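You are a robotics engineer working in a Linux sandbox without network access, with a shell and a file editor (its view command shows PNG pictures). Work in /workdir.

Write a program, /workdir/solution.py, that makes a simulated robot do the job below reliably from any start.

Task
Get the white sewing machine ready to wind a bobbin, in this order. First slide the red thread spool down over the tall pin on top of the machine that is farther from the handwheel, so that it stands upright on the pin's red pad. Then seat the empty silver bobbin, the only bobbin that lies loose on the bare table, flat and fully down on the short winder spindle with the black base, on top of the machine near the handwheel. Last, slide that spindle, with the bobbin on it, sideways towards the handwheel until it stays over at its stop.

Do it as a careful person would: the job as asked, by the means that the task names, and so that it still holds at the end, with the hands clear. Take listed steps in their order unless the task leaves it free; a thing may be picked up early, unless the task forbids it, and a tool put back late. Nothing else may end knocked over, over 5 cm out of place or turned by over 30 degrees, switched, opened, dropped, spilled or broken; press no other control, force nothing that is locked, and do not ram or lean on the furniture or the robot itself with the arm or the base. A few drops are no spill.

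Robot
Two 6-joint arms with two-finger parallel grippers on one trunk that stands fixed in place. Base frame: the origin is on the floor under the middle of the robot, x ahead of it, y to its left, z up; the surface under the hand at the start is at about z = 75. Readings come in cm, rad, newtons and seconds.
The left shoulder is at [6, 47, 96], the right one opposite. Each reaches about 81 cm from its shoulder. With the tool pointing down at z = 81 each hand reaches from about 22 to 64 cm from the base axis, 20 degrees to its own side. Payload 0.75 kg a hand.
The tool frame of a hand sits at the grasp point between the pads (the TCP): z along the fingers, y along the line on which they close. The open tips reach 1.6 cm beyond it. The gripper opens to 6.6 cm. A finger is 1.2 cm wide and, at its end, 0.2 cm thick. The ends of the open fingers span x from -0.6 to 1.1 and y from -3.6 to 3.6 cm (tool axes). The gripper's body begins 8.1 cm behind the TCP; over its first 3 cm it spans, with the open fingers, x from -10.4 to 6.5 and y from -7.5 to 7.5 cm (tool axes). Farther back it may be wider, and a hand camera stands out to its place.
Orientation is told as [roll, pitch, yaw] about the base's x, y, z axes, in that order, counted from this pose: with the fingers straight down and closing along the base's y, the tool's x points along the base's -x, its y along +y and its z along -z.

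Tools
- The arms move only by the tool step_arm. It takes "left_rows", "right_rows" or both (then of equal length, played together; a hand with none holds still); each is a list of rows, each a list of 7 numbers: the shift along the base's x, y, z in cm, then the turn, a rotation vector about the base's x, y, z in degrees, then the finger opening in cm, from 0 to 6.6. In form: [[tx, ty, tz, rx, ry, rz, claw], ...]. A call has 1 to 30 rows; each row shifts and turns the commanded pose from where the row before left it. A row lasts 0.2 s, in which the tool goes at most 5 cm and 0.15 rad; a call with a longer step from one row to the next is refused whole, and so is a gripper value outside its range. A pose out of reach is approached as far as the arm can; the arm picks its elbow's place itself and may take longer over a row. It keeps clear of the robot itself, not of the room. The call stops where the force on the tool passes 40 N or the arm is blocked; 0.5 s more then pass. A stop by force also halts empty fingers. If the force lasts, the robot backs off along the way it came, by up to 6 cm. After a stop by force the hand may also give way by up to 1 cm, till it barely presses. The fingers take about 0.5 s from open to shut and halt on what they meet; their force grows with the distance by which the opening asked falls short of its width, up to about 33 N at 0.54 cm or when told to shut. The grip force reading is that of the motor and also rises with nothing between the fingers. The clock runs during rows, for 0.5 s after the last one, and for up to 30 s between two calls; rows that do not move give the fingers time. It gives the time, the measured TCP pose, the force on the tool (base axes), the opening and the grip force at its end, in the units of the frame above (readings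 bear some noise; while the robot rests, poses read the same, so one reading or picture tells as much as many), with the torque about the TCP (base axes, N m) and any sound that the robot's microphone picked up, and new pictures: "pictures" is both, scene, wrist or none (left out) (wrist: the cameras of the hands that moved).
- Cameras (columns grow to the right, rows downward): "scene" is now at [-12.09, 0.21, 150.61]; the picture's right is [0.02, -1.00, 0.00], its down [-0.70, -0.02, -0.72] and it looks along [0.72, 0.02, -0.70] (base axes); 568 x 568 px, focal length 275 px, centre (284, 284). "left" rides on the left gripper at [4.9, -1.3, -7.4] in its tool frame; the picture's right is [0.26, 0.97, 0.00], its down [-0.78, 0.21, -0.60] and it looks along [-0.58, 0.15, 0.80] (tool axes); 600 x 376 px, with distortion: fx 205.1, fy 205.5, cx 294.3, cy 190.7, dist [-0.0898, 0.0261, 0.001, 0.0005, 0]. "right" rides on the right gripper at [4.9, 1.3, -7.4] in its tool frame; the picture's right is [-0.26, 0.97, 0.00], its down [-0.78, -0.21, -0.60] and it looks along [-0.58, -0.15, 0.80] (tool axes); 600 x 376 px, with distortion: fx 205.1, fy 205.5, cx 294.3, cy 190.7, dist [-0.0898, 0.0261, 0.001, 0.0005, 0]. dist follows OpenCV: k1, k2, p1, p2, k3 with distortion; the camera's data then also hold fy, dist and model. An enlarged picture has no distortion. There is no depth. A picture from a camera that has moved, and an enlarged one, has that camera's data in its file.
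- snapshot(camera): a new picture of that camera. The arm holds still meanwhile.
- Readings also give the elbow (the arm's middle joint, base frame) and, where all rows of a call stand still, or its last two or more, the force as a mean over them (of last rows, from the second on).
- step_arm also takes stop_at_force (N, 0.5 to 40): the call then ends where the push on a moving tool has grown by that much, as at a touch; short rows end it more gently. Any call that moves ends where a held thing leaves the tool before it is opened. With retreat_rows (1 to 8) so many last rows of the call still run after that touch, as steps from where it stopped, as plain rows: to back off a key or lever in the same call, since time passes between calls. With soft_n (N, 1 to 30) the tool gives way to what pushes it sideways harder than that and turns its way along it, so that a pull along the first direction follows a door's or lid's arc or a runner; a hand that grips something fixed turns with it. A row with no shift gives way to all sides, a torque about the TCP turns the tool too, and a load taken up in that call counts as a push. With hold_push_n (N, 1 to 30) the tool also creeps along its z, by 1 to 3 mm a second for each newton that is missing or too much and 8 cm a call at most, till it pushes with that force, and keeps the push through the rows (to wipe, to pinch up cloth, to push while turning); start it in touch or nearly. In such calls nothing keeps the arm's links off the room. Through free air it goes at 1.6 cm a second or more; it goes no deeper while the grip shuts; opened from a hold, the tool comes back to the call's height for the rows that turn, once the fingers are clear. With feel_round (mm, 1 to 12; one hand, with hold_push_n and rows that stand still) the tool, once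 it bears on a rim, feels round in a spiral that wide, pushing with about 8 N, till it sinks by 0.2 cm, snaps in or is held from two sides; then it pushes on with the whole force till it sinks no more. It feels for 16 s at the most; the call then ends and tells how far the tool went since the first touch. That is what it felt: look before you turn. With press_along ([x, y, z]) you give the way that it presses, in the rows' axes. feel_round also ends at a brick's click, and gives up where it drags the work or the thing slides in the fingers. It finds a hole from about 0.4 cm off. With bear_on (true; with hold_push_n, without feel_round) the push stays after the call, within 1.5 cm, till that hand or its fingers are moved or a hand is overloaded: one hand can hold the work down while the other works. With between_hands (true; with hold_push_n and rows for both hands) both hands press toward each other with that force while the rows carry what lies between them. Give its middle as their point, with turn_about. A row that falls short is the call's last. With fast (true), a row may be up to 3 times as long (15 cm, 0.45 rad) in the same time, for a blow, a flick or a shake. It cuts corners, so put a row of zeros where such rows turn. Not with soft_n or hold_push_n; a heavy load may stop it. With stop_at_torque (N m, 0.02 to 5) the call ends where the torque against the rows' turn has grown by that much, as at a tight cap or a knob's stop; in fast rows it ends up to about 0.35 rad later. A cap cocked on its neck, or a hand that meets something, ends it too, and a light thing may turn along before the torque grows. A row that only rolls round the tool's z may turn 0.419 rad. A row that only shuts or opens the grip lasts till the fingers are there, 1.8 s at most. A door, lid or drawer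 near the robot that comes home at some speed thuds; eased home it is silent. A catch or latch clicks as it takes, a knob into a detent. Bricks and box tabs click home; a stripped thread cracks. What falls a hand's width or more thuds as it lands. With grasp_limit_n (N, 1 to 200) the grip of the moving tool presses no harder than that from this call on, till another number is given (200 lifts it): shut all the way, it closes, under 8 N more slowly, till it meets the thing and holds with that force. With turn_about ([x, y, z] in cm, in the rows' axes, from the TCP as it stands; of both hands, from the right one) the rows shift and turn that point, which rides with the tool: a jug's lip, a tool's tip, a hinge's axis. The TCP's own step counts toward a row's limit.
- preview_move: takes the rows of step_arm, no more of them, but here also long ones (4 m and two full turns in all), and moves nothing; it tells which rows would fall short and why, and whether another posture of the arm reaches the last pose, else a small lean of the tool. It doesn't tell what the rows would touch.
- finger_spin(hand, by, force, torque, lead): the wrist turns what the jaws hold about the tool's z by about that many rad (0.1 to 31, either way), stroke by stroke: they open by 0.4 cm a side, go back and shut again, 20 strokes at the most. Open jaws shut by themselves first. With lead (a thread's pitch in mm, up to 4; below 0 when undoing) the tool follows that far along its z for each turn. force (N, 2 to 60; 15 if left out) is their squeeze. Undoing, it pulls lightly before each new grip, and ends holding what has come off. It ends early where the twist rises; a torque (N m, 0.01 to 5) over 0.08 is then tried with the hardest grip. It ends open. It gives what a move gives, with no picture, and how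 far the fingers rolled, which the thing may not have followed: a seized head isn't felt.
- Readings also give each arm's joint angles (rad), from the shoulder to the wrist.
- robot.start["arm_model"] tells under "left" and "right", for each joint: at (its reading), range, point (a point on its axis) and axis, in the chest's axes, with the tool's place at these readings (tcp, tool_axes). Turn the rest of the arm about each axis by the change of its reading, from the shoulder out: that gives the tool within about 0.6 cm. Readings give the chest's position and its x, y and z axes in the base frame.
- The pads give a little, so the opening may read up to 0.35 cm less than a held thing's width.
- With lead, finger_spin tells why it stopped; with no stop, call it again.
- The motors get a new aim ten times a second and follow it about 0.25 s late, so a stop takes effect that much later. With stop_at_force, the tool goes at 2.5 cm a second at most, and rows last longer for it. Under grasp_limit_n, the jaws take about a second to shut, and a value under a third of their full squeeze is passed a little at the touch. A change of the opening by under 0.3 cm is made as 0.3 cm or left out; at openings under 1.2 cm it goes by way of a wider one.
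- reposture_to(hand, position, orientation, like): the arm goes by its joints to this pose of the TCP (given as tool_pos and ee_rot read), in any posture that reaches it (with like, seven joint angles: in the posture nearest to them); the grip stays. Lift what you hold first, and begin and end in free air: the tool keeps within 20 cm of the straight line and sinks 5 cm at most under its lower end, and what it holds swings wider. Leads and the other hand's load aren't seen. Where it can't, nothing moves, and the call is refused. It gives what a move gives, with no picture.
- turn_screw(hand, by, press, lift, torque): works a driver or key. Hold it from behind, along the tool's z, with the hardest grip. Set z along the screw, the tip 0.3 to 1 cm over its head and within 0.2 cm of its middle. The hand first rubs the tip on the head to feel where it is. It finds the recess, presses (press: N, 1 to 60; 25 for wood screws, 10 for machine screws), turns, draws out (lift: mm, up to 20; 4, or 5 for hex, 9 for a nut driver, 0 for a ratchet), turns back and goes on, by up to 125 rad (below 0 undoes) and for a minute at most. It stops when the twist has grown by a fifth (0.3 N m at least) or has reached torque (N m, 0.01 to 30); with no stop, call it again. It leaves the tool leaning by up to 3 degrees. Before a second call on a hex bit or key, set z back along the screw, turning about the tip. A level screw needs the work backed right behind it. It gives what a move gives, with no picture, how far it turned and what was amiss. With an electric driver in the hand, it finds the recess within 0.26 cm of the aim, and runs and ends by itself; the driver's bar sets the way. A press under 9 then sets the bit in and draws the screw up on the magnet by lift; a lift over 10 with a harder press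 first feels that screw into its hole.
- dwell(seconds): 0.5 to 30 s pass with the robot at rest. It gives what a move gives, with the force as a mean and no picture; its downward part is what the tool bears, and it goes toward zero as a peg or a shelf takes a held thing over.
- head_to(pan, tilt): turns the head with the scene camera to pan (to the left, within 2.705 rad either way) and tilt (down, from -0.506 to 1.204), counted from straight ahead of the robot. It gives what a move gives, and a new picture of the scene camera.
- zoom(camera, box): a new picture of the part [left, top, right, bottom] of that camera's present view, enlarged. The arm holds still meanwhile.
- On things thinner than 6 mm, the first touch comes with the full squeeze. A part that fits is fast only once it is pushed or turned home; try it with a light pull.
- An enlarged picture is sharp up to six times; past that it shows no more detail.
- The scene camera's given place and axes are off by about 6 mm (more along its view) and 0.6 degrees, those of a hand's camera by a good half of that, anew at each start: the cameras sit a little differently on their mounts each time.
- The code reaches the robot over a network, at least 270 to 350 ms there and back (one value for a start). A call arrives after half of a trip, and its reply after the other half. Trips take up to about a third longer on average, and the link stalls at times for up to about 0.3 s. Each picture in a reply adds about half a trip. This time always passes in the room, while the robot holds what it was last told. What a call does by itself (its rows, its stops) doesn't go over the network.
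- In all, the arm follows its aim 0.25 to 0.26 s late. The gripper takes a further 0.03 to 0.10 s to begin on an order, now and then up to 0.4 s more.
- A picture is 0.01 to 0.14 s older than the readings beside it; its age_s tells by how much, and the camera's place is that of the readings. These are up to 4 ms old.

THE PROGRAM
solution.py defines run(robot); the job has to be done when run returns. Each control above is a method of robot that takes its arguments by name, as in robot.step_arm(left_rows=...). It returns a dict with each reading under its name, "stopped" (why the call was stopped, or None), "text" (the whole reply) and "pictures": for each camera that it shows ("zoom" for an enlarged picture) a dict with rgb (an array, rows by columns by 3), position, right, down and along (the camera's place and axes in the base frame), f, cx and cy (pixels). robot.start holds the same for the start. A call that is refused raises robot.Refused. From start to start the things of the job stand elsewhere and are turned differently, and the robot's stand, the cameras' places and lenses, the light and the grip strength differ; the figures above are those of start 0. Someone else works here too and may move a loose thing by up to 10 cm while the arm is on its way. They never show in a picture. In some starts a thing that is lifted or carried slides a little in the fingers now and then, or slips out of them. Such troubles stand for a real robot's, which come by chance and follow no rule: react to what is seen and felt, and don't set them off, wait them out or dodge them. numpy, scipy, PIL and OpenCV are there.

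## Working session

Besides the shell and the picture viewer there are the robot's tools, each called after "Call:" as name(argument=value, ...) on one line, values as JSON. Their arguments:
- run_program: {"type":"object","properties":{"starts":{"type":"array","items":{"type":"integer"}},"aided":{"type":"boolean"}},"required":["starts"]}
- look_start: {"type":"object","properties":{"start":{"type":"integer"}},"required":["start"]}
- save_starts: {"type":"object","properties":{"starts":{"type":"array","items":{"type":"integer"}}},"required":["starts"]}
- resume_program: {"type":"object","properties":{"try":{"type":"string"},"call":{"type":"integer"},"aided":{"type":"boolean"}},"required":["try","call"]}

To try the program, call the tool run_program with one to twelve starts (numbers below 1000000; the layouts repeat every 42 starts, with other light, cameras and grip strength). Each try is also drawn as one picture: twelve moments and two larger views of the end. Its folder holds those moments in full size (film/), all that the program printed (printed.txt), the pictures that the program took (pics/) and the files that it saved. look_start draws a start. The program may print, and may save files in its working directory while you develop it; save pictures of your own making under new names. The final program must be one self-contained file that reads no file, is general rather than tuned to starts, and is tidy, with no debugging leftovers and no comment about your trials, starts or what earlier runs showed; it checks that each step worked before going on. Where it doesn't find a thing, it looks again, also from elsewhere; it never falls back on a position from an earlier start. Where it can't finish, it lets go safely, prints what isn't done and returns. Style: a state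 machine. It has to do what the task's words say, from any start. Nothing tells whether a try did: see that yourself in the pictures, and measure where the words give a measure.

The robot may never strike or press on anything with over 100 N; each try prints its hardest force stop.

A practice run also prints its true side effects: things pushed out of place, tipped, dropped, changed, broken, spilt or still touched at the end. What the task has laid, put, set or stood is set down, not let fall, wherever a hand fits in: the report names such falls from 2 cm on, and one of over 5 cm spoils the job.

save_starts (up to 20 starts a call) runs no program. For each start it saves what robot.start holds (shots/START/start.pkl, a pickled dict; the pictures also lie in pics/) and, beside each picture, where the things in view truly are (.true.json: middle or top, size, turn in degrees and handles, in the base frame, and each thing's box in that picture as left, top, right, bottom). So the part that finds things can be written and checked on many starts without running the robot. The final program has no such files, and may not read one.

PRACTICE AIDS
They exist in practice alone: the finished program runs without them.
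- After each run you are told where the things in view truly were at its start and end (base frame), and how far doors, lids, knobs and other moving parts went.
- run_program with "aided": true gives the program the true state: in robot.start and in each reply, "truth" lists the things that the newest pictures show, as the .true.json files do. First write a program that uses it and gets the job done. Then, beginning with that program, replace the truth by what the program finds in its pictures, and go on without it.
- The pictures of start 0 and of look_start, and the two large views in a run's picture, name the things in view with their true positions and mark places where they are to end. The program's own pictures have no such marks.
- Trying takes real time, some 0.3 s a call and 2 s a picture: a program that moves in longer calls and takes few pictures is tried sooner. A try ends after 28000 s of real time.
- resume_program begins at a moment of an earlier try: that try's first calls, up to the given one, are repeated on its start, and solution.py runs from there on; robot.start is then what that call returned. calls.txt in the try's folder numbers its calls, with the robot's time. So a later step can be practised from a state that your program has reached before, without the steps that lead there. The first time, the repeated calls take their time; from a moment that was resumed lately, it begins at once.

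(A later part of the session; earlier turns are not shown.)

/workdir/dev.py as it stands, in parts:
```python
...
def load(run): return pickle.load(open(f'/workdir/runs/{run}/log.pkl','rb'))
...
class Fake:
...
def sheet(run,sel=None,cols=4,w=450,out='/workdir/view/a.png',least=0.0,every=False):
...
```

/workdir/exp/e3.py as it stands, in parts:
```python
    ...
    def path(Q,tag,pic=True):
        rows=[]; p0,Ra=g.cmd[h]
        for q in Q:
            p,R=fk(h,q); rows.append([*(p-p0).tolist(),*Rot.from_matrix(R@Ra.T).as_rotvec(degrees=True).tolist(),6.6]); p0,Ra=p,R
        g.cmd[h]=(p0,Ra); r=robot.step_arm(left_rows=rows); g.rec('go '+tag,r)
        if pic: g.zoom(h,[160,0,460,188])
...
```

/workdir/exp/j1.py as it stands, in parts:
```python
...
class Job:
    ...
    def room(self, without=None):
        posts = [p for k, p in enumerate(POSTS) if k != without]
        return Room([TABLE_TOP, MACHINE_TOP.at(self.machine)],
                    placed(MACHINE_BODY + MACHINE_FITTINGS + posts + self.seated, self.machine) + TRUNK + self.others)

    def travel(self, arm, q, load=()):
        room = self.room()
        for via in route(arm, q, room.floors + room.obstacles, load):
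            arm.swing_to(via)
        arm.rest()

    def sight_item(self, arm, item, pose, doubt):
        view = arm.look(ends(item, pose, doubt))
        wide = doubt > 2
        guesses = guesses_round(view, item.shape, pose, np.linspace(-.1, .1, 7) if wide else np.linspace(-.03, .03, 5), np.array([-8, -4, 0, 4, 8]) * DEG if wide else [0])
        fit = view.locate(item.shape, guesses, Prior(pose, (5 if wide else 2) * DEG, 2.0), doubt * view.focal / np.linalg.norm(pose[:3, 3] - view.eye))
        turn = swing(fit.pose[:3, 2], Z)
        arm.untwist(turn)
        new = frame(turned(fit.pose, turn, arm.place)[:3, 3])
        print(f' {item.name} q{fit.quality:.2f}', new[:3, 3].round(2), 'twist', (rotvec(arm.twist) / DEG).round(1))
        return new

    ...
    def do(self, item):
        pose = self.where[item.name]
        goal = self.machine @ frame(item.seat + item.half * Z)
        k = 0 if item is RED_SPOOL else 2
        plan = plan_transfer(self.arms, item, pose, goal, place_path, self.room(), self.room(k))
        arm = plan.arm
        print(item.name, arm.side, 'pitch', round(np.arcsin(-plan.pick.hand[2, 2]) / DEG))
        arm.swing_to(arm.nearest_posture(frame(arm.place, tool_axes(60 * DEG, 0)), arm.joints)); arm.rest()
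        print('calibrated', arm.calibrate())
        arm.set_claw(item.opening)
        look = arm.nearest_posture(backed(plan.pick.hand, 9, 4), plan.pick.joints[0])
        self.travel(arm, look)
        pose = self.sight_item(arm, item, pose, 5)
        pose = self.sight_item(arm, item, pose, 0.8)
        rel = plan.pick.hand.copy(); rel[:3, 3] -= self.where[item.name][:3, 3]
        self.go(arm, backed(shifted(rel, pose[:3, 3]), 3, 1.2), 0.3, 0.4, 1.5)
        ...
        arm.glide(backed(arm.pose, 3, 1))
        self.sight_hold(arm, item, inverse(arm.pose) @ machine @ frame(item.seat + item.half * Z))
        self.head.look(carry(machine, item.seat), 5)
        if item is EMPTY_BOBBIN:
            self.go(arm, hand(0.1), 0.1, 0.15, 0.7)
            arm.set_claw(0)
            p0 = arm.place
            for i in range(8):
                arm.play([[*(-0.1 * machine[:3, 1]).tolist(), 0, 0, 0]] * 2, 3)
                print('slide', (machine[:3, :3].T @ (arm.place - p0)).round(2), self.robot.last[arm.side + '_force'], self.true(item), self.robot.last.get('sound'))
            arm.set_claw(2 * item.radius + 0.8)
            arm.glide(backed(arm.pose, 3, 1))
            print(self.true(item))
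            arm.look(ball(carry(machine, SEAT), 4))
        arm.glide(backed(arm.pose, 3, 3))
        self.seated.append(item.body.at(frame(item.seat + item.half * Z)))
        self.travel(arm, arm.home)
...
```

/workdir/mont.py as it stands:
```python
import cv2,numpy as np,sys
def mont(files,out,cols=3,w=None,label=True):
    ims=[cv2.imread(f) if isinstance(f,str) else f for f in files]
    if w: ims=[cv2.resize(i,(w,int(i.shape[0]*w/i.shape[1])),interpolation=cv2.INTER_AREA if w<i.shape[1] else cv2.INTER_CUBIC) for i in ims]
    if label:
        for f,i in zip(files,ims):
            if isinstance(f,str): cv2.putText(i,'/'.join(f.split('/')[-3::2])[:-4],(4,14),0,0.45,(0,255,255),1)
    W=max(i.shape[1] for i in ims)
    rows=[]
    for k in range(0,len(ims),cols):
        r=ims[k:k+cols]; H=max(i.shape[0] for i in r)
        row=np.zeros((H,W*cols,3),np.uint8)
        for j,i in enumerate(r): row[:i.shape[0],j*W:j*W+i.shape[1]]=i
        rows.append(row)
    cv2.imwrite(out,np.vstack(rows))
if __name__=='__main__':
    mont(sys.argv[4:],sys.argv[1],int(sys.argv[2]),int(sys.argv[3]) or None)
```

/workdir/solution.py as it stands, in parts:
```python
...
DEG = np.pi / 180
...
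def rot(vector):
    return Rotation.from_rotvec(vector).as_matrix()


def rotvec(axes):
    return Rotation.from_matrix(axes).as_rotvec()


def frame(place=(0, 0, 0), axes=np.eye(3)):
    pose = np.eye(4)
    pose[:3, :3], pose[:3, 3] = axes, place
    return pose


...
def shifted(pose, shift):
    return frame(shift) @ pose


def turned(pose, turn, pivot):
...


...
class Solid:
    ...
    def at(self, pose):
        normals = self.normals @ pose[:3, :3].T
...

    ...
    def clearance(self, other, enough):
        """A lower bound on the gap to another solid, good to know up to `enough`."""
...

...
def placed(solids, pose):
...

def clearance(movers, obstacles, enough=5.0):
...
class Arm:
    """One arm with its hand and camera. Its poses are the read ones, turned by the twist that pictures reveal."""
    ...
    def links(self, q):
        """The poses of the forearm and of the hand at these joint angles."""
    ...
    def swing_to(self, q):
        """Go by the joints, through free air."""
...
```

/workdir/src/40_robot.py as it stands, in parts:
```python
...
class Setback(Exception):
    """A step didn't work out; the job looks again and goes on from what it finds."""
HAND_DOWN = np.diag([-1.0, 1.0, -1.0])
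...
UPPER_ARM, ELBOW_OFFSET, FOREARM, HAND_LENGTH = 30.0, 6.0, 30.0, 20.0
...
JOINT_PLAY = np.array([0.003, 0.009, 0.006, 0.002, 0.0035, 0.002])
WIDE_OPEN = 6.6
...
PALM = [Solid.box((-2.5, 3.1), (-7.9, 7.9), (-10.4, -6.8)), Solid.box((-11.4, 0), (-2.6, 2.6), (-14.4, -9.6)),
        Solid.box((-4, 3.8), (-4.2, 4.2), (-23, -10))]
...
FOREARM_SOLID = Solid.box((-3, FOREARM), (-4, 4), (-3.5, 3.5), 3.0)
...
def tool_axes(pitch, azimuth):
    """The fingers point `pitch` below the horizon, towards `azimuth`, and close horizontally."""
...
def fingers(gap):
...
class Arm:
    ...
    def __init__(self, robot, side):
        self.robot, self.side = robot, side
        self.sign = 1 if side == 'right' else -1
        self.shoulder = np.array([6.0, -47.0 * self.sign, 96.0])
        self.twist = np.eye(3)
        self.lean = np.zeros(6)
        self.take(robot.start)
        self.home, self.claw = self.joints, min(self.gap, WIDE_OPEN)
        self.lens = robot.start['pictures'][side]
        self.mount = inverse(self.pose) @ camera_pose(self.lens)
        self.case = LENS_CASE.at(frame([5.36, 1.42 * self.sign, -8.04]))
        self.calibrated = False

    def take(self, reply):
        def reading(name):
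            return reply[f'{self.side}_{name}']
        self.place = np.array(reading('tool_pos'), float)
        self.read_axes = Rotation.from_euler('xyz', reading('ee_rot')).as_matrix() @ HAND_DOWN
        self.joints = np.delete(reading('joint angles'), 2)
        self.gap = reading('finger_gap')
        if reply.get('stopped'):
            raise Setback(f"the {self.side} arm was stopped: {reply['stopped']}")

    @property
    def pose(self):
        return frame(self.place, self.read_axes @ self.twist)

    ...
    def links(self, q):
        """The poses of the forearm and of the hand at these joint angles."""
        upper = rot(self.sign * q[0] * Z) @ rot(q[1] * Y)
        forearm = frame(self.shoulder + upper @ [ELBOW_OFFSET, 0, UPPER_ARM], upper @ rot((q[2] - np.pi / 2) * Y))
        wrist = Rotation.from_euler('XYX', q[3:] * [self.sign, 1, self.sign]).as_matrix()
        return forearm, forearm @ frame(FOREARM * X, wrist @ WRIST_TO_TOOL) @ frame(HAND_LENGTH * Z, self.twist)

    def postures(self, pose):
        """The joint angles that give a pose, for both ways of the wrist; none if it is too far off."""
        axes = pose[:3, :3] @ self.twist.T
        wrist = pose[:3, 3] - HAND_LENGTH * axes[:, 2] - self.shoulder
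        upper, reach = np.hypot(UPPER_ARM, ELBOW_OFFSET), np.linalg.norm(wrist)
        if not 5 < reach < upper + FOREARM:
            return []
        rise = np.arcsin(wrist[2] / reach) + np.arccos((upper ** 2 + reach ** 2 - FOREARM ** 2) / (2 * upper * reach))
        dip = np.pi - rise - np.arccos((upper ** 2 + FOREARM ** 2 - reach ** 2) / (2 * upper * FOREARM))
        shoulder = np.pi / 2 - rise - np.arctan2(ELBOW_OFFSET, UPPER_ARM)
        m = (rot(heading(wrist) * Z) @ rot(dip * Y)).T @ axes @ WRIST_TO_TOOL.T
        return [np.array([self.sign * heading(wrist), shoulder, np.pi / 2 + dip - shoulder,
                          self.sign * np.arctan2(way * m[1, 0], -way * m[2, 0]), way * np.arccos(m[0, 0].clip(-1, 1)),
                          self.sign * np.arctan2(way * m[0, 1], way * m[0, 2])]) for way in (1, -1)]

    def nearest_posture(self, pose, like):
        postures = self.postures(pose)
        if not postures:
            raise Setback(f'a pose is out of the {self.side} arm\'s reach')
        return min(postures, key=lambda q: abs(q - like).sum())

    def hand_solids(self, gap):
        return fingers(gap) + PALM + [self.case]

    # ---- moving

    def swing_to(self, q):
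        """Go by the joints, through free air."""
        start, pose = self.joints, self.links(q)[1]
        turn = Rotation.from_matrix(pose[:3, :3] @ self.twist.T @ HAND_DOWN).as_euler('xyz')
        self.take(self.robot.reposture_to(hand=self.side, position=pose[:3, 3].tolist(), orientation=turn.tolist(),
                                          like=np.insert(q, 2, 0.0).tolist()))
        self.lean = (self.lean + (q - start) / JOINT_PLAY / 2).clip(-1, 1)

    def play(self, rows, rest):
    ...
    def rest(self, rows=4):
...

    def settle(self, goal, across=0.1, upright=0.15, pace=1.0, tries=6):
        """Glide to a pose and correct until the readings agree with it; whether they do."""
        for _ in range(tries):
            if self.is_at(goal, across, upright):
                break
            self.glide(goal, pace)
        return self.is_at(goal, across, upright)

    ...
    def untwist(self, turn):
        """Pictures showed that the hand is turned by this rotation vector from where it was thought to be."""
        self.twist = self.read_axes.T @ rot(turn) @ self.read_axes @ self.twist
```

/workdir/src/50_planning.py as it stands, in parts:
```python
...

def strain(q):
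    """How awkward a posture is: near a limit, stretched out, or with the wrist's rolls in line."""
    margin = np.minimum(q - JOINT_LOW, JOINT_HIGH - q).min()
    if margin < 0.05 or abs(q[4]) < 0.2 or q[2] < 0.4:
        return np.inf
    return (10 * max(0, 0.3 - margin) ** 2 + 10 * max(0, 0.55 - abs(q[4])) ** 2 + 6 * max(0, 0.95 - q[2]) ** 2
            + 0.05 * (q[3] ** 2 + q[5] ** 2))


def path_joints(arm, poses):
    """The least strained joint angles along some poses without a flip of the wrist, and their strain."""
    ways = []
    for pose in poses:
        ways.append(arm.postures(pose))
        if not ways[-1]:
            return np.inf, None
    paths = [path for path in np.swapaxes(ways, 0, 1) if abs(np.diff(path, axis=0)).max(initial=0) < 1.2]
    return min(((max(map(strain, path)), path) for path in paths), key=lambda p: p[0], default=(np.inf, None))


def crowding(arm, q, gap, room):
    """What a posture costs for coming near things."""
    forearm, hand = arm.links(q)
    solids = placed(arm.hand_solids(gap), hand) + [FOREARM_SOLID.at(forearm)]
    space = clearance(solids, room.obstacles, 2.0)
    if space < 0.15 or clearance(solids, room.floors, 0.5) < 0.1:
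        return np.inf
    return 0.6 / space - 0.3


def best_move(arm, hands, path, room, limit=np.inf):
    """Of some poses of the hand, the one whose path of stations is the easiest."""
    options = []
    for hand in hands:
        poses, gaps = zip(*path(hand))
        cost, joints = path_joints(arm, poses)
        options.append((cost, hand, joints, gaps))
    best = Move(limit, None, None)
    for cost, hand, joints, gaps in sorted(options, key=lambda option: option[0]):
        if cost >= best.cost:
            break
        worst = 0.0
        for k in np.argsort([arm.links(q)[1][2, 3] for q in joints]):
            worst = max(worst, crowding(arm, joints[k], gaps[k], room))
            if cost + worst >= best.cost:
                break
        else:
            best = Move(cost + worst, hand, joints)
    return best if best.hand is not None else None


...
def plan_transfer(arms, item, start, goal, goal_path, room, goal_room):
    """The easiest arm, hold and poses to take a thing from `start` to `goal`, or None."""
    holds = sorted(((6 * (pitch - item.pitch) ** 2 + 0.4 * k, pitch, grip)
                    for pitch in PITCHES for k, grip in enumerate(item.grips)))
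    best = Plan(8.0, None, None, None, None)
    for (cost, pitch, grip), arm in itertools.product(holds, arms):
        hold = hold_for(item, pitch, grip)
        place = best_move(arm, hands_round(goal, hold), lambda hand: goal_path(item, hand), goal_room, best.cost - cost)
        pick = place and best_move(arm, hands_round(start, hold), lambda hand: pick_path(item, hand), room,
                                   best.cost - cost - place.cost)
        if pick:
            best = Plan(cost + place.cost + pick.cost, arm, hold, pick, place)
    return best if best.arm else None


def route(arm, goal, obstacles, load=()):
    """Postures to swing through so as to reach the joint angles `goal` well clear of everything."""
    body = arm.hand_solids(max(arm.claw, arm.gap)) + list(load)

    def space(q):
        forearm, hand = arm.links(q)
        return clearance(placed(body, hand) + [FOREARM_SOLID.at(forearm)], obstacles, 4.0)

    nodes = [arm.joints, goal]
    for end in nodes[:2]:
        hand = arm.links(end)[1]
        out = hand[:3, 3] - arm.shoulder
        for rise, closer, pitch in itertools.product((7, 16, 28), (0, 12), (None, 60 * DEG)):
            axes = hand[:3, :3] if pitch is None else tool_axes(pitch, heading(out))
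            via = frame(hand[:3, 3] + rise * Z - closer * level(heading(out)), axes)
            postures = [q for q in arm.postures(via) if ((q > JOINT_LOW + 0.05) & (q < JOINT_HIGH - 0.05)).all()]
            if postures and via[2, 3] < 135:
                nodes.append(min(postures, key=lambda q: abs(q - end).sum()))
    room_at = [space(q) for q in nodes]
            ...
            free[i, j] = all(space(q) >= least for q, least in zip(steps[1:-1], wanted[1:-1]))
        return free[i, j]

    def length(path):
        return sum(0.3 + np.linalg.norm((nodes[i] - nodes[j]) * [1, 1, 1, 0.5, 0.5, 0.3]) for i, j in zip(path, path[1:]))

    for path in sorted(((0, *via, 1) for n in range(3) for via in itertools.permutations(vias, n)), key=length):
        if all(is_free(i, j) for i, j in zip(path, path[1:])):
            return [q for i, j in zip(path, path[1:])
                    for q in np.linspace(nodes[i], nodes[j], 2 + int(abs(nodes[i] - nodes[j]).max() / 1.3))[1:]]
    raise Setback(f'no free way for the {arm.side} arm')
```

Call:
resume_program(try="runs/012_start1", call=28)

```text
start 1: the program ran to its end; ended at 47 s after 8 calls; force stops 0; side effects: thread red tipped; thread red is still touched; picture: runs/013_start1/film.png
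truly, at the start (base frame, cm): thread spool middle [34.6, 30.3, 77.4], turned 69.0 degrees; left spool pin top [45.1, -1.8, 104.6], turned -90.0 degrees; empty bobbin middle [25.7, -22.4, 75.6], turned -79.0 degrees; winder bobbin seat top [43.3, -10.4, 104.9], turned -90.0 degrees; tension dial middle [40.3, 16.4, 99.0], turned to 60.0 degrees (shut 0.0, open 160.0); handwheel middle [43.3, -17.1, 99.0], turned to -0.0 degrees (shut 0.0, open 360.0); take-up lever middle [39.6, 13.9, 98.6], slid to -0.0 (shut -5.0, open 3.0); thread spool middle [36.0, 36.0, 77.4], turned -90.0 degrees; tailors chalk middle [28.3, -55.0, 75.3], turned -90.0 degrees; stubby screwdriver middle [28.0, 60.0, 76.6], turned -90.0 degrees; length dial middle [37.9, -9.3, 99.3], turned to 110.0 degrees (shut 0.0, open 220.0); button middle [44.0, -45.5, 75.2], turned -30.0 degrees; lint brush middle [20.0, 60.1, 75.3], turned -90.0 degrees; button middle [46.5, -51.5, 75.2], turned -60.0 degrees
truly, at the end (base frame, cm): thread spool middle [37.6, 10.6, 128.1], turned 34.0 degrees; left spool pin top [45.1, -1.8, 104.6], turned -90.0 degrees; empty bobbin middle [25.7, -22.4, 75.6], turned -79.0 degrees; winder bobbin seat top [43.3, -10.4, 104.9], turned -90.0 degrees; carrying handle middle [39.6, 2.5, 105.0], turned to -0.0 degrees (shut 0.0, open 90.0); tension dial middle [40.3, 16.4, 99.0], turned to 60.0 degrees (shut 0.0, open 160.0); length dial middle [37.9, -9.3, 99.3], turned to 110.0 degrees (shut 0.0, open 220.0); handwheel middle [43.3, -17.1, 99.0], turned to -0.0 degrees (shut 0.0, open 360.0); tailors chalk middle [28.3, -55.0, 75.3], turned -90.0 degrees; sewing machine middle [42.0, 3.0, 92.4], turned -90.0 degrees; button middle [44.0, -45.5, 75.2], turned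 -30.0 degrees; button middle [46.5, -51.5, 75.2], turned -60.0 degrees; pattern dial middle [36.7, -9.3, 90.0], turned to 0.0 degrees (shut 0.0, open 280.0)
truly, parts that move: tension dial turns from 0 (shut) to 160 (open) degrees: 60 at the start, 60 to 60 on the way, 60 at the end; handwheel turns from 0 (shut) to 360 (open) degrees: -0 at the start, -0 to -0 on the way, -0 at the end; take-up lever slides from -50 (shut) to 30 (open) mm: -0 at the start, -0 to -0 on the way, -0 at the end; length dial turns from 0 (shut) to 220 (open) degrees: 110 at the start, 110 to 110 on the way, 110 at the end; carrying handle turns from 0 (shut) to 90 (open) degrees: -0 at the start, -0 to -0 on the way, -0 at the end; feed dogs slides from -4 (shut) to 4 (open) mm: -0 at the start, -0 to -0 on the way, -0 at the end; pattern dial turns from 0 (shut) to 280 (open) degrees: 0 at the start, 0 to 0 on the way, 0 at the end; reverse lever slides from 0 (shut) to 11 (open) mm: -0 at the start, -0 to -0 on the way, -0 at the end
[]
refused [ 30.3  -1.5 125.8] [ 1.07 -0.04  1.51  0.35  0.29 -0.14] it found no way there; nothing moved
refused [ 28.6   1.6 131.6] [ 1.07 -0.15  1.51  0.35  0.29 -0.14] it found no way there; nothing moved
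refused [ 28.6  -1.1 122. ] [ 1.07 -0.04  1.51  0.35  0.5  -0.14] it found no way there; nothing moved
refused [ 32.1   2.9 130.3] [ 1.05 -0.15  1.66  0.8  -0.05 -0.6 ] it found no way there; nothing moved
refused [ 30.3  -1.5 125.8] [ 1.07 -0.04  1.51  0.35  0.29 -0.14] it found no way there; nothing moved
refused [ 27.6  -0.6 120.3] [ 1.07 -0.04  1.51  0.35  0.6  -0.14] it found no way there; nothing moved
refused [ 30.3  -1.5 125.8] [ 1.07 -0.04  1.51  0.35  0.29 -0.14] it found no way there; nothing moved
```

```bash
cd /workdir && python3 - <<'E'
from dev import *
st=pickle.load(open('shots/1/start.pkl','rb')); a=Arm(Fake(st),'left')
for q in ([1.03,-.27,1.81,1.28,-.4,-1.02],[1.07, -.04, 1.51, .35, .29, -.14],[.99,-.5,2.11,2.21,-1.09,-1.9]): print(a.links(np.array(q))[1][:3,[3,2]].T)
E
cat > exp/e6.py <<'E'

def run(robot):
    robot.start.setdefault('pictures', {})['left'] = robot.snapshot(camera='left')['pictures']['left']
    arm = Arm(robot, 'left'); arm.claw = 0
    q0 = arm.joints.copy()
    for q in (q0, q0 + [0, 0, 0, 0, -.1, 0], q0 + [-.1, 0, 0, 0, 0, 0], q0, q0 + [0, 0, 0, 0, .2, 0], q0 + [0, 0, 0, 0, .7, 0], [1.07, -.04, 1.51, .35, .6, -.14], [.99, -.5, 2.11, 2.21, -1.09, -1.9], [1.07, -.04, 1.51, .35, .6, -.14], [.9, -.04, 1.51, .35, .6, -.14], [.7, -.04, 1.51, .35, .6, -.14],[.9, -.04, 1.51, .35, .6, -.14]):
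        q = np.array(q)
        try:
            arm.swing_to(q); print('ok', arm.place, arm.joints)
        except robot.Refused as e:
            print('refused', arm.links(q)[1][:3, 3].round(1), q, e)
E
cat src/[1-5]*.py exp/e6.py > solution.py
```

```text
[[ 36.135  11.311 130.236]
 [  0.792  -0.594   0.14 ]]
[[ 30.327  -1.531 125.818]
 [  0.385  -0.907  -0.171]]
[[ 34.187  29.989 113.095]
 [  0.837   0.021  -0.547]]
```

Call:
resume_program(try="runs/012_start1", call=28)

```text
start 1: the program ran to its end; ended at 59 s after 13 calls; force stops 0; side effects: thread red is still touched; picture: runs/014_start1/film.png
truly, at the start (base frame, cm): thread spool middle [34.6, 30.3, 77.4], turned 69.0 degrees; left spool pin top [45.1, -1.8, 104.6], turned -90.0 degrees; empty bobbin middle [25.7, -22.4, 75.6], turned -79.0 degrees; winder bobbin seat top [43.3, -10.4, 104.9], turned -90.0 degrees; tension dial middle [40.3, 16.4, 99.0], turned to 60.0 degrees (shut 0.0, open 160.0); handwheel middle [43.3, -17.1, 99.0], turned to -0.0 degrees (shut 0.0, open 360.0); take-up lever middle [39.6, 13.9, 98.6], slid to -0.0 (shut -5.0, open 3.0); thread spool middle [36.0, 36.0, 77.4], turned -90.0 degrees; tailors chalk middle [28.3, -55.0, 75.3], turned -90.0 degrees; stubby screwdriver middle [28.0, 60.0, 76.6], turned -90.0 degrees; length dial middle [37.9, -9.3, 99.3], turned to 110.0 degrees (shut 0.0, open 220.0); button middle [44.0, -45.5, 75.2], turned -30.0 degrees; lint brush middle [20.0, 60.1, 75.3], turned -90.0 degrees; button middle [46.5, -51.5, 75.2], turned -60.0 degrees
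truly, at the end (base frame, cm): thread spool middle [35.6, 3.7, 117.6], turned 11.0 degrees; left spool pin top [45.1, -1.8, 104.6], turned -90.0 degrees; empty bobbin middle [25.7, -22.4, 75.6], turned -79.0 degrees; winder bobbin seat top [43.3, -10.4, 104.9], turned -90.0 degrees; carrying handle middle [39.6, 2.5, 105.0], turned to -0.0 degrees (shut 0.0, open 90.0); length dial middle [37.9, -9.3, 99.3], turned to 110.0 degrees (shut 0.0, open 220.0); tension dial middle [40.3, 16.4, 99.0], turned to 60.0 degrees (shut 0.0, open 160.0); handwheel middle [43.3, -17.1, 99.0], turned to -0.0 degrees (shut 0.0, open 360.0); sewing machine middle [42.0, 3.0, 92.4], turned -90.0 degrees; pattern dial middle [36.7, -9.3, 90.0], turned to 0.0 degrees (shut 0.0, open 280.0); reverse lever middle [36.9, -9.3, 85.3], slid to -0.0 (shut 0.0, open 1.1); hemmer foot middle [41.5, 13.9, 83.3], turned -98.0 degrees; extension table middle [42.0, 14.5, 79.9], turned -90.0 degrees; tailors chalk middle [28.3, -55.0, 75.3], turned -90.0 degrees; button middle [44.0, -45.5, 75.2], turned -30.0 degrees; button middle [46.5, -51.5, 75.2], turned -60.0 degrees
truly, parts that move: tension dial turns from 0 (shut) to 160 (open) degrees: 60 at the start, 60 to 60 on the way, 60 at the end; handwheel turns from 0 (shut) to 360 (open) degrees: -0 at the start, -0 to -0 on the way, -0 at the end; take-up lever slides from -50 (shut) to 30 (open) mm: -0 at the start, -0 to -0 on the way, -0 at the end; length dial turns from 0 (shut) to 220 (open) degrees: 110 at the start, 110 to 110 on the way, 110 at the end; carrying handle turns from 0 (shut) to 90 (open) degrees: -0 at the start, -0 to -0 on the way, -0 at the end; pattern dial turns from 0 (shut) to 280 (open) degrees: 0 at the start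, 0 to 0 on the way, 0 at the end; reverse lever slides from 0 (shut) to 11 (open) mm: -0 at the start, -0 to -0 on the way, -0 at the end
ok [ 36.46  11.49 129.17] [ 1.025 -0.267  1.827  1.299 -0.405 -1.037]
ok [ 37.46  13.03 129.52] [ 1.025 -0.267  1.827  1.3   -0.497 -1.038]
ok [ 39.77  14.66 129.13] [ 0.927 -0.267  1.829  1.292 -0.407 -1.031]
ok [ 36.64  11.59 129.08] [ 1.019 -0.265  1.829  1.288 -0.405 -1.023]
ok [ 34.14   8.62 127.96] [ 1.023 -0.265  1.829  1.288 -0.209 -1.025]
ok [ 25.84   3.96 125.13] [ 1.025 -0.264  1.829  1.267  0.286 -1.012]
ok [ 27.69  -0.47 119.53] [ 1.066 -0.038  1.527  0.36   0.599 -0.15 ]
refused [ 34.2  30.  113.1] [ 0.99 -0.5   2.11  2.21 -1.09 -1.9 ] it found no way there; nothing moved
ok [ 27.69  -0.49 119.57] [ 1.066 -0.037  1.524  0.358  0.6   -0.148]
ok [ 35.16   3.68 119.53] [ 0.904 -0.037  1.522  0.346  0.602 -0.14 ]
ok [ 43.2   10.34 119.44] [ 0.702 -0.035  1.524  0.36   0.602 -0.152]
ok [ 35.56   3.82 119.35] [ 0.897 -0.031  1.518  0.342  0.607 -0.136]
```

```bash
cd /workdir && python3 - <<'E'
s=open('src/40_robot.py').read()
a=s.index("    def swing_to(self, q):"); b=s.index("    def settle(self")
s=s[:a]+'''    def play(self, aims, rest=4):
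        """Lead the commanded pose through these poses, one a row, and then keep still for some rows."""
        rows = [[*(b - a)[:3, 3].tolist(), *(rotvec(b[:3, :3] @ a[:3, :3].T) / DEG).tolist(), self.claw]
                for a, b in itertools.pairwise([self.aim, *aims])] + [[0.0] * 6 + [self.claw]] * rest
        for k in range(0, len(rows), 30):
            reply = self.robot.step_arm(**{f'{self.side}_rows': rows[k:k + 30]})
            self.take(reply)
            trouble = reply['stopped'] or next((key for key in reply if 'out of reach' in key), None)
            if trouble:
                self.aim, self.lean = self.reading, np.zeros(6)
                raise Setback(f'the {self.side} arm was held up: {trouble}')
        self.aim = [self.aim, *aims][-1]

    def set_claw(self, opening):
        self.claw = float(opening)
        self.play([], 3)

    def swing_through(self, postures):
        """Go by the joints, through free air."""
        q, aims = min(self.solve(self.aim), key=lambda q: abs(q - self.joints).sum()), []
        for goal in postures:
            probes = [self.links(p)[1] for p in np.linspace(q, goal, 13)]
            rows = max(abs(goal - q).max() / 0.13,
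                       *(12 * max(np.linalg.norm((b - a)[:3, 3]) / 3.5, np.linalg.norm(rotvec(b[:3, :3] @ a[:3, :3].T)) / 0.12)
                         for a, b in itertools.pairwise(probes)))
            steps = np.convolve(np.ones(1 + int(rows)), np.ones(3))
            aims += [self.links(q + t * (goal - q))[1] for t in np.cumsum(steps) / steps.sum()]
            self.lean, q = (self.lean + (goal - q) / JOINT_PLAY / 2).clip(-1, 1), goal
        self.play(aims)
        if abs(self.joints - q).max() > 0.3:
            raise Setback(f'the {self.side} arm came to another posture')

    def glide(self, goal, pace=1.0, rest=4):
        """Go straight towards a pose, `pace` cm a row, taking up the play of each joint that reverses."""
        start, reading = self.pose, self.reading
        shift, turn = goal[:3, 3] - self.place, rotvec(goal[:3, :3] @ start[:3, :3].T)
        count = 1 + int(max(np.linalg.norm(shift), 25 * np.linalg.norm(turn)) / pace)
        first = q = self.nearest_posture(start, self.joints)
        lean, aims = self.lean, []
        for t in np.arange(1, count + 1) / count:
            ahead = self.nearest_posture(shifted(turned(start, t * turn, self.place), t * shift), q)
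            if abs(ahead - q).max() > 1.0:
                raise Setback(f'the {self.side} wrist would have to flip')
            lean, q = (lean + (ahead - q) / 0.001).clip(-1, 1), ahead
            pose = self.links(q + JOINT_PLAY * (lean - self.lean))[1]
            aims.append(frame((self.aim + pose - reading)[:3, 3], pose[:3, :3] @ reading[:3, :3].T @ self.aim[:3, :3]))
        self.play(aims, rest)
        moved = (self.nearest_posture(self.pose, self.joints) - first) * np.sign(q - first)
        self.lean = np.where(moved < 0.25 * abs(q - first), 0.6 * lean, lean)

'''+s[b:]
s=s.replace('''        self.place = np.array(reading('tool_pos'), float)
        self.read_axes = Rotation.from_euler('xyz', reading('ee_rot')).as_matrix() @ HAND_DOWN
''','''        self.place = np.array(reading('tool_pos'), float)
        self.reading = frame(self.place, Rotation.from_euler('xyz', reading('ee_rot')).as_matrix() @ HAND_DOWN)
''').replace('''        if reply.get('stopped'):
            raise Setback(f"the {self.side} arm was stopped: {reply['stopped']}")
''','').replace("return frame(self.place, self.read_axes @ self.twist)","return self.reading @ self.twist")
s=s.replace("self.twist = np.eye(3)","self.twist = frame()").replace("self.home, self.claw = self.joints, min(self.gap, WIDE_OPEN)","self.home, self.aim, self.claw = self.joints, self.reading, min(self.gap, WIDE_OPEN)")
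s=s.replace('"""The poses of the forearm and of the hand at these joint angles."""','"""The poses of the forearm and of the hand, as it would be read, at these joint angles."""')
s=s.replace("@ frame(HAND_LENGTH * Z, self.twist)","@ frame(HAND_LENGTH * Z)")
s=s.replace('''    def postures(self, pose):
        """The joint angles that give a pose, for both ways of the wrist; none if it is too far off."""
        axes = pose[:3, :3] @ self.twist.T
        wrist = pose[:3, 3]''','''    def solve(self, reading):
        """The joint angles that give a reading, for both ways of the wrist; none if it is too far off."""
        axes = reading[:3, :3]
        wrist = reading[:3, 3]''')
s=s.replace('''    def nearest_posture(self''','''    def postures(self, pose):
        return self.solve(pose @ self.twist.T)

    def nearest_posture(self''')
s=s.replace('''    def hand_solids(self, gap):
        return fingers(gap) + PALM + [self.case]
''','''    def hand_at(self, q):
        return self.links(q)[1] @ self.twist

    def solids(self, q, gap, load=()):
        forearm, hand = self.links(q)
        return placed([*fingers(gap), *PALM, self.case, *load], hand @ self.twist) + [FOREARM_SOLID.at(forearm)]
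''')
s=s.replace("self.twist = self.read_axes.T @ rot(turn) @ self.read_axes @ self.twist","self.twist = frame(axes=rot(self.reading[:3, :3].T @ turn)) @ self.twist")
open('src/40_robot.py','w').write(s)

s=open('src/50_planning.py').read()
s=s.replace('''    forearm, hand = arm.links(q)
    solids = placed(arm.hand_solids(gap), hand) + [FOREARM_SOLID.at(forearm)]
''','''    solids = arm.solids(q, gap)
''').replace('''    body = arm.hand_solids(max(arm.claw, arm.gap)) + list(load)

    def space(q):
        forearm, hand = arm.links(q)
        return clearance(placed(body, hand) + [FOREARM_SOLID.at(forearm)], obstacles, 4.0)
''','''    def space(q):
        return clearance(arm.solids(q, max(arm.claw, arm.gap), load), obstacles, 4.0)
''').replace("hand = arm.links(end)[1]","hand = arm.hand_at(end)")
s=s.replace('''            return [q for i, j in zip(path, path[1:])
                    for q in np.linspace(nodes[i], nodes[j], 2 + int(abs(nodes[i] - nodes[j]).max() / 1.3))[1:]]
''','''            return [nodes[k] for k in path[1:]]
''')
s=s.replace("def best_move(arm, hands, path, room, limit=np.inf):","def best_move(arm, hands, path, room, limit=np.inf, near=None):")
s=s.replace("cost, joints = path_joints(arm, poses)","cost, joints = path_joints(arm, poses, near)")
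s=s.replace("def path_joints(arm, poses):","def path_joints(arm, poses, near):")
s=s.replace('''    return min(((max(map(strain, path)), path) for path in paths), key=lambda p: p[0], default=(np.inf, None))''','''    costs = [max(map(strain, path)) + (0 if near is None else 0.25 * joint_distance(path[-1], near)) for path in paths]
    return min(zip(costs, paths), key=lambda option: option[0], default=(np.inf, None))''')
s=s.replace("def strain(q):",'''def joint_distance(a, b):
    return np.linalg.norm((a - b) * [1, 1, 1, 0.5, 0.5, 0.3])


def strain(q):''').replace("np.linalg.norm((nodes[i] - nodes[j]) * [1, 1, 1, 0.5, 0.5, 0.3])","joint_distance(nodes[i], nodes[j])")
s=s.replace("best.cost - cost - place.cost)","best.cost - cost - place.cost, place.joints[0])")
open('src/50_planning.py','w').write(s)

s=open('exp/j1.py').read()
s=s.replace('''        for via in route(arm, q, room.floors + room.obstacles, load):
            arm.swing_to(via)
        arm.rest()
''','''        way = route(arm, q, room.floors + room.obstacles, load)
        arm.swing_through(way)
        print('travel', len(way), (arm.joints - q).round(3))
''').replace("arm.swing_to(arm.nearest_posture(frame(arm.place, tool_axes(60 * DEG, 0)), arm.joints)); arm.rest()","arm.swing_through([arm.nearest_posture(frame(arm.place, tool_axes(60 * DEG, 0)), arm.joints)])")
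s=s.replace("rotvec(arm.twist)","rotvec(arm.twist[:3, :3])").replace("arm.play([[*(-0.1 * machine[:3, 1]).tolist(), 0, 0, 0]] * 2, 3)","arm.play([shifted(arm.aim, -d * machine[:3, 1]) for d in (.1, .2)], 3)")
open('exp/j1.py','w').write(s)
E
cat src/[1-5]*.py exp/j1.py src/99_debug.py > solution.py; python3 t4.py | head -4
```

```text
 0 | l c1.7 p41 h4.0 pick   50 (1.5) place  -50 (0.2) el0.81 1.5s | r c0.9 p52 h2.0 pick  140 (0.6) place   90 (0.3) el1.03 0.5s
 1 | l c0.8 p36 h4.0 pick    0 (0.7) place  -30 (0.1) el0.88 0.8s | r c0.9 p52 h2.0 pick  140 (0.6) place   90 (0.3) el1.03 0.5s
 2 | l c1.0 p36 h4.0 pick   30 (0.9) place  -30 (0.1) el1.37 0.7s | r c1.0 p52 h2.0 pick  140 (0.5) place   70 (0.4) el0.88 0.5s
 3 | l c1.0 p36 h4.0 pick  -90 (0.9) place  -30 (0.1) el0.88 0.9s | r c0.8 p52 h2.0 pick  130 (0.5) place   90 (0.3) el1.03 0.4s
```

Call:
run_program(starts=[1], aided=true)

```text
start 1: the program ran to its end; ended at 92 s after 53 calls; force stops 1, the hardest at 40 N; side effects: thread red is still touched; picture: runs/015_start1/film.png
truly, at the start (base frame, cm): thread spool middle [34.6, 30.3, 77.4], turned 69.0 degrees; left spool pin top [45.1, -1.8, 104.6], turned -90.0 degrees; empty bobbin middle [25.7, -22.4, 75.6], turned -79.0 degrees; winder bobbin seat top [43.3, -10.4, 104.9], turned -90.0 degrees; tension dial middle [40.3, 16.4, 99.0], turned to 60.0 degrees (shut 0.0, open 160.0); handwheel middle [43.3, -17.1, 99.0], turned to -0.0 degrees (shut 0.0, open 360.0); take-up lever middle [39.6, 13.9, 98.6], slid to -0.0 (shut -5.0, open 3.0); thread spool middle [36.0, 36.0, 77.4], turned -90.0 degrees; tailors chalk middle [28.3, -55.0, 75.3], turned -90.0 degrees; stubby screwdriver middle [28.0, 60.0, 76.6],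 turned -90.0 degrees; length dial middle [37.9, -9.3, 99.3], turned to 110.0 degrees (shut 0.0, open 220.0); button middle [44.0, -45.5, 75.2], turned -30.0 degrees; lint brush middle [20.0, 60.1, 75.3], turned -90.0 degrees; button middle [46.5, -51.5, 75.2], turned -60.0 degrees
truly, at the end (base frame, cm): thread spool middle [45.1, -1.7, 108.6], turned 37.0 degrees; left spool pin top [45.1, -1.8, 104.6], turned -90.0 degrees; empty bobbin middle [25.7, -22.4, 75.6], turned -79.0 degrees; winder bobbin seat top [43.3, -10.4, 104.9], turned -90.0 degrees; carrying handle middle [39.6, 2.5, 105.0], turned to -0.0 degrees (shut 0.0, open 90.0); winder spindle middle [43.3, -10.4, 105.3], turned to -0.0 degrees (shut 0.0, open 360.0); length dial middle [37.9, -9.3, 99.3], turned to 110.0 degrees (shut 0.0, open 220.0); handwheel middle [43.3, -17.0, 99.0], turned to -0.2 degrees (shut 0.0, open 360.0); take-up lever middle [39.6, 13.9, 98.6], slid to -0.0 (shut -5.0, open 3.0); sewing machine middle [42.0, 3.0, 92.4], turned -90.0 degrees; tension dial middle [40.3, 16.4, 99.0], turned to 60.0 degrees (shut 0.0, open 160.0); pattern dial middle [36.7, -9.3, 90.0], turned to 0.0 degrees (shut 0.0, open 280.0); reverse lever middle [36.9, -9.3, 85.2], slid to -0.0 (shut 0.0, open 1.1); hemmer foot middle [41.5, 13.9, 83.3], turned -98.0 degrees; feed dogs middle [43.3, 15.0, 82.9], slid to -0.0 (shut -0.4, open 0.4); power switch middle [40.5, -16.4, 79.7], turned to -12.0 degrees (shut -12.0, open 12.0)
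truly, parts that move: tension dial turns from 0 (shut) to 160 (open) degrees: 60 at the start, 60 to 60 on the way, 60 at the end; handwheel turns from 0 (shut) to 360 (open) degrees: -0 at the start, -0.2 to -0 on the way, -0.2 at the end; take-up lever slides from -50 (shut) to 30 (open) mm: -0 at the start, -0 to -0 on the way, -0 at the end; length dial turns from 0 (shut) to 220 (open) degrees: 110 at the start, 110 to 110 on the way, 110 at the end; feed dogs slides from -4 (shut) to 4 (open) mm: -0 at the start, -0 to -0 on the way, -0 at the end; carrying handle turns from 0 (shut) to 90 (open) degrees: -0 at the start, -0 to -0 on the way, -0 at the end; pattern dial turns from 0 (shut) to 280 (open) degrees: 0 at the start, 0 to 0 on the way, 0 at the end; reverse lever slides from 0 (shut) to 11 (open) mm: -0 at the start, -0 to -0 on the way, -0 at the end
spool left pitch 36
calibrated True
travel 2 [ 0.01 -0.01 -0.01  0.01 -0.01 -0.01]
 spool q0.80 [34.13 30.1  77.75] twist [ 0.6  2.4 -0.9]
 spool q0.75 [34.16 30.08 77.77] twist [ 0.6  2.3 -0.9]
  go True 1 [-0.04  0.1  -0.26] [-4.4, 7.0, 10.2]
 spool q0.68 [34.24 29.94 77.76] twist [ 0.4  2.1 -0.6]
  go True 1 [0.03 0.01 0.  ] [-3.6, 4.1, 8.4]
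 spool q0.59 [34.25 29.97 77.74] twist [ 0.6  2.4 -0.8]
  go True 4 [ 0.05  0.06 -0.05] [3.0, -3.0, -5.4]
 held q0.54 [0.   0.04 0.04] [-0.2  0.8  0.3] gap 2.1 (array([-10.5,  32.2, -29.6]), 0)
 held q0.46 [-0.12  0.01  0.04] [ 0.3 -3.2 -0.3] gap 2.1 (array([-10.6,  32.2, -23.9]), 0)
travel 3 [ 0.   -0.    0.01  0.   -0.   -0.01]
 held q0.55 [ 0.13  0.02 -0.09] [ 0.   2.3 -0. ] gap 2.1 (array([-6.5,  4.6,  8.1]), 3)
 machine q0.76 [-0.94 -0.46 -0.  ] twist [-0.9  3.1 -2.4]
 machine q0.69 [-0.93 -0.47 -0.02] twist [-0.8  3.  -2.3]
  go True 1 [ 0.27 -0.03 -0.14] [-10.4, 18.5, -9.0]
 machine q0.68 [-0.9  -0.42  0.04] twist [-0.7  3.2 -2. ]
  go True 3 [-0.04  0.03  0.03] [-10.8, 21.5, -10.3]
 machine q0.74 [-0.85 -0.44  0.11] twist [-0.8  3.2 -2. ]
 held q0.56 [-0.03 -0.03  0.07] [-0.1  1.4  0.1] gap 2.1 (array([-0.2,  0.1,  5.7]), 1)
  go False 6 [-0.02  0.08  0.27] [1.3, -3.4, 6.3]
  go True 3 [ 0.01 -0.02  0.07] [-3.9, 9.7, -10.3]
 held q0.56 [ 0.    0.03 -0.04] [ 0.2 -1.2 -0.3] gap 2.1 (array([-0.1,  0.1,  4.6]), 2)
  go True 2 [-0.   -0.02  0.02] [8.0, -7.8, -5.5]
 held q0.56 [-0.01 -0.    0.02] [-0.1  0.9  0.1] gap 2.1 (array([-0.1,  0.1,  2.9]), 2)
   ! 53 step_arm {'stops so far': '1, the hardest at 40 N'}
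call last):
  File "solution.py", line 1010, in run
    try: _run(_Spy(robot))
         ~~~~^^^^^^^^^^^^^
  File "solution.py", line 975, in run
    job.do(RED_SPOOL)
    ~~~~~~^^^^^^^^^^^
  File "solution.py", line 951, in do
    self.go(arm, hand(height), 0.1, 0.15, 0.4, 3)
    ~~~~~~~^^^^^^^^^^^^^^^^^^^^^^^^^^^^^^^^^^^^^^
  File "solution.py", line 906, in go
    ok = arm.settle(goal, *a, **k)
  File "solution.py", line 642, in settle
    self.glide(goal, pace)
    ~~~~~~~~~~^^^^^^^^^^^^
  File "solution.py", line 633, in glide
    self.play(aims, rest)
    ~~~~~~~~~^^^^^^^^^^^^
  File "solution.py", line 597, in play
    raise Setback(f'the {self.side} arm was held up: {trouble}')
<run_path>.Setback: the left arm was held up: stopped in row 3 (left hand): the force on the tool passed its limit at 40 N (the readings are from after the stop); the commanded pose is now the measured one
```

```bash
cd /workdir && python3 - <<'E'
from dev import *
D=load('015_start1')
for i,(n,kw,r) in enumerate(D['log']):
    if n=='step_arm' and i>28: print(i+1,len(kw['left_rows']),np.sum(kw['left_rows'],0)[:6].round(2),r['left_tool_pos'],r['left_ee_rot'],r['left_force'],r['left_wrist_torque'])
print(len(D['views']))
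sheet('015_start1',range(3,19))
E
```

```text
30 9 [ 2.32 -1.45 -1.14 -0.51  0.03 -0.32] [44.19, -2.18, 114.37] [0.035, -0.998, -0.583] [-12.5, 19.3, -8.7] [0.35, 0.13, 0.27]
31 5 [ 0.08 -0.    0.    0.48  0.25  0.21] [44.32, -2.33, 114.48] [0.031, -0.999, -0.581] [-10.6, 18.2, -10.6] [-0.23, -0.25, -0.13]
32 5 [-0.21 -0.09  0.    0.4  -0.08 -0.13] [44.24, -2.26, 114.49] [0.051, -0.993, -0.597] [-10.8, 21.5, -10.3] [-0.34, -0.06, -0.22]
36 5 [-0.21  0.28  0.75 -1.89 -1.36 -0.16] [44.41, -2.49, 113.86] [0.053, -1.009, -0.599] [10.8, -20.0, 10.3] [0.34, 0.34, 0.23]
37 6 [-0.1   0.4   0.9  -1.01 -0.16  0.1 ] [44.37, -2.39, 114.11] [0.03, -1.01, -0.581] [13.2, -24.6, 8.3] [0.43, 0.1, 0.21]
38 5 [-0.29  0.03  0.48 -0.06 -0.7  -0.14] [44.18, -2.21, 114.57] [0.035, -1.023, -0.586] [12.8, -21.9, 7.0] [0.21, 0.09, 0.21]
39 5 [ 0.36 -0.2  -0.71  0.79  0.61  0.32] [44.17, -2.19, 114.71] [0.033, -1.025, -0.585] [-5.1, 7.3, -8.5] [-0.17, -0.23, -0.14]
40 5 [ 0.21 -0.02 -0.28  0.39  0.28  0.28] [44.2, -2.0, 115.14] [0.03, -1.021, -0.572] [-8.8, 15.7, -9.1] [-0.37, -0.1, -0.23]
41 5 [ 0.15 -0.23 -1.23  0.78  0.13 -0.56] [44.23, -2.14, 114.83] [0.04, -1.025, -0.591] [1.3, -3.4, 6.3] [0.2, 0.3, 0.21]
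43 8 [ 0.   -0.14 -1.66  0.08  0.38  0.21] [44.29, -2.25, 112.94] [0.035, -1.017, -0.587] [-1.9, 3.7, 1.2] [-0.31, -0.07, -0.24]
44 5 [-0.22 -0.    1.11 -0.54 -0.51  0.12] [44.3, -2.26, 113.04] [0.04, -1.017, -0.588] [-5.5, 12.2, -7.6] [-0.32, -0.05, -0.2]
45 5 [-0.16  0.17  0.81 -0.65 -0.24 -0.1 ] [44.26, -2.24, 113.33] [0.037, -1.019, -0.583] [-3.9, 9.7, -10.3] [-0.32, -0.31, -0.18]
48 9 [ 0.1   0.14 -2.1   0.26  0.1  -0.14] [44.32, -2.31, 111.28] [0.045, -1.016, -0.597] [11.0, -19.3, 6.7] [0.26, 0.26, 0.24]
49 5 [-0.17  0.04  1.06 -0.81 -0.3   0.32] [44.25, -2.24, 111.68] [0.035, -1.016, -0.579] [8.0, -7.8, -5.5] [0.02, 0.14, 0.22]
52 8 [ 0.13  0.18 -1.97  0.28 -0.03 -0.32] [44.32, -2.31, 110.34] [0.039, -1.026, -0.595] [15.7, -25.9, 6.6] [0.2, 0.15, 0.22]
53 5 [-0.23 -0.01 -0.52  0.64  0.63  0.44] [44.32, -2.31, 110.37] [0.037, -1.035, -0.588] [5.4, -8.0, 2.7] [0.22, 0.27, 0.26]
16
```

```bash
cd /workdir && cat > t5.py <<'E'
from dev import *
def jac(a,q):
    T=a.links(q)[1]; J=[]
    for k in range(6):
        U=a.links(q+1e-5*np.eye(6)[k])[1]; J.append(np.append((U-T)[:3,3]/100,rotvec(U[:3,:3]@T[:3,:3].T))/1e-5)
    return np.array(J).T
if __name__=='__main__':
  st=pickle.load(open('shots/1/start.pkl','rb')); a=Arm(Fake(st),'left')
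  D=load('015_start1'); aim=a.reading.copy()
  for i,(n,kw,r) in enumerate(D['log']):
    if n=='step_arm':
        for row in kw['left_rows']: aim=frame(aim[:3,3]+row[:3],rot(np.array(row[3:6])*DEG)@aim[:3,:3])
        a.take(r); q=a.nearest_posture(a.reading,a.joints); qa=a.nearest_posture(aim,a.joints)
        print(i+1,q[1:3].round(2),(jac(a,q).T@np.append(r['left_force'],r['left_wrist_torque'])).round(2),((q-qa)*1000).round(0),round(np.linalg.norm(r['left_force'])))
E
python3 t5.py
```

```text
1 [-0.67  1.91] [-0.26 -0.74 -4.77 -0.13 -2.25  0.  ] [ 1. 11. -4.  0.  4. -1.] 15
3 [-0.67  1.91] [-0.39 -0.49 -4.13 -0.27 -2.01 -0.  ] [ 4.  7. -0. -3.  1.  2.] 13
4 [-0.16  2.62] [-0.58 -2.05 -2.52 -0.67 -0.75 -0.07] [ 10. -10.  -3.   2.  -4.   5.] 7
5 [-0.1   2.73] [-0.65 -1.39 -0.89 -0.52 -0.91 -0.09] [ 14. -12.  -5.  15. -15.  -7.] 8
8 [0.3  2.68] [-1.1  -1.4   2.32  1.04 -0.98  0.03] [16. -4. 15.  9. -8.  8.] 13
10 [0.43 2.61] [-0.53 -1.35  1.5   0.6  -0.62 -0.04] [13. -4. 13. 13. -5. -1.] 10
12 [0.45 2.61] [-0.78 -1.63  1.13  0.51 -0.86 -0.09] [ 9. -8. 12. 10. -4. -7.] 10
13 [0.45 2.61] [ 0.74 -2.05 -1.8  -0.53 -0.97 -0.  ] [  6. -10.   6.  -1.  -5.   1.] 6
14 [0.46 2.61] [ 0.05 -2.3  -1.5  -0.33 -1.29 -0.02] [ 6. -8.  5.  6. -7.  2.] 7
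15 [0.46 2.61] [ 0.43  0.91 -1.11 -0.55  0.6  -0.05] [ 7.  8.  4.  3. -5.  2.] 7
16 [0.46 2.61] [ 0.07 -0.47 -1.55 -0.46 -0.19 -0.01] [ 7.  8.  6.  2. -6.  4.] 4
19 [0.17 2.64] [ 1.58  2.82 -1.64 -0.85  1.88 -0.01] [  8.  21.   3.  -4. -14.   7.] 17
22 [-0.21  1.75] [ 0.55 -2.07  2.35  0.2   0.1   0.06] [  6.  -2.  20. -31. -16.  31.] 16
23 [0.18 1.24] [-1.6   1.82  6.02  0.86  3.86  0.05] [ 3. -2. 15.  1. -3. -6.] 22
28 [0.32 1.12] [-1.95  1.54  5.82  0.73  4.52  0.15] [ 6.  8.  2. -2. 13.  3.] 23
30 [0.4  1.04] [-1.49  1.52  5.83  0.48  4.59 -0.05] [  6.  -0.  19. -13.   3.  13.] 25
31 [0.41 1.02] [-1.62  2.35  5.8   0.51  3.86 -0.01] [  5.  -1.  22. -11. -12.  15.] 24
32 [0.41 1.02] [-2.68  1.61  5.84  0.5   4.31  0.1 ] [  3.  -0.  20. -10.  -6.  11.] 26
36 [0.41 1.05] [ 2.11 -1.87 -5.78 -0.44 -3.9   0.02] [  3.  34.  -1. -11.   6.   5.] 25
37 [0.4  1.05] [ 2.71  0.33 -5.27 -0.42 -4.4  -0.16] [ 3. 46. -5. -4.  6.  1.] 29
38 [0.39 1.06] [ 1.85  0.61 -4.66 -0.38 -3.94 -0.  ] [-0. 41.  6. -5. -2.  6.] 26
39 [0.39 1.06] [-0.14  3.32  4.15  0.59  1.91 -0.05] [  3.  18.  24. -11. -15.  12.] 12
40 [0.39 1.04] [-1.46  1.79  4.83  0.63  3.16  0.11] [  5.  10.  15. -10.  -1.  12.] 20
41 [0.39 1.06] [ 0.45 -2.89 -2.74 -0.27 -0.94  0.1 ] [  6.   2.   4. -10.   3.  10.] 7
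43 [0.39 1.12] [-0.24 -1.75 -0.49 -0.03  0.04  0.07] [ 4.  1. 12. -6. -5.  7.] 4
44 [0.39 1.11] [-1.76  2.13  4.22  0.51  2.48  0.11] [ -0.   9.  26.  -8. -13.  10.] 15
45 [0.39 1.1 ] [-1.61  4.14  5.03  0.51  2.33  0.  ] [  1.  20.  22. -13.  -8.  14.] 15
48 [0.39 1.17] [ 1.73 -0.4  -4.92 -0.4  -3.35  0.05] [  2.  28.   8. -10.  -5.   7.] 23
49 [0.39 1.16] [-1.18  5.18  1.5   0.25 -0.31  0.16] [ 1. 34. 14. -9. -4.  9.] 12
52 [0.39 1.21] [ 1.96  0.5  -6.12 -0.61 -4.37  0.04] [ 3. 37. -5. -7. -3.  1.] 31
53 [0.38 1.22] [ 0.14  0.04 -1.97 -0.18 -1.09  0.09] [ -0.  31.  -0. -25. -24.  16.] 10
```

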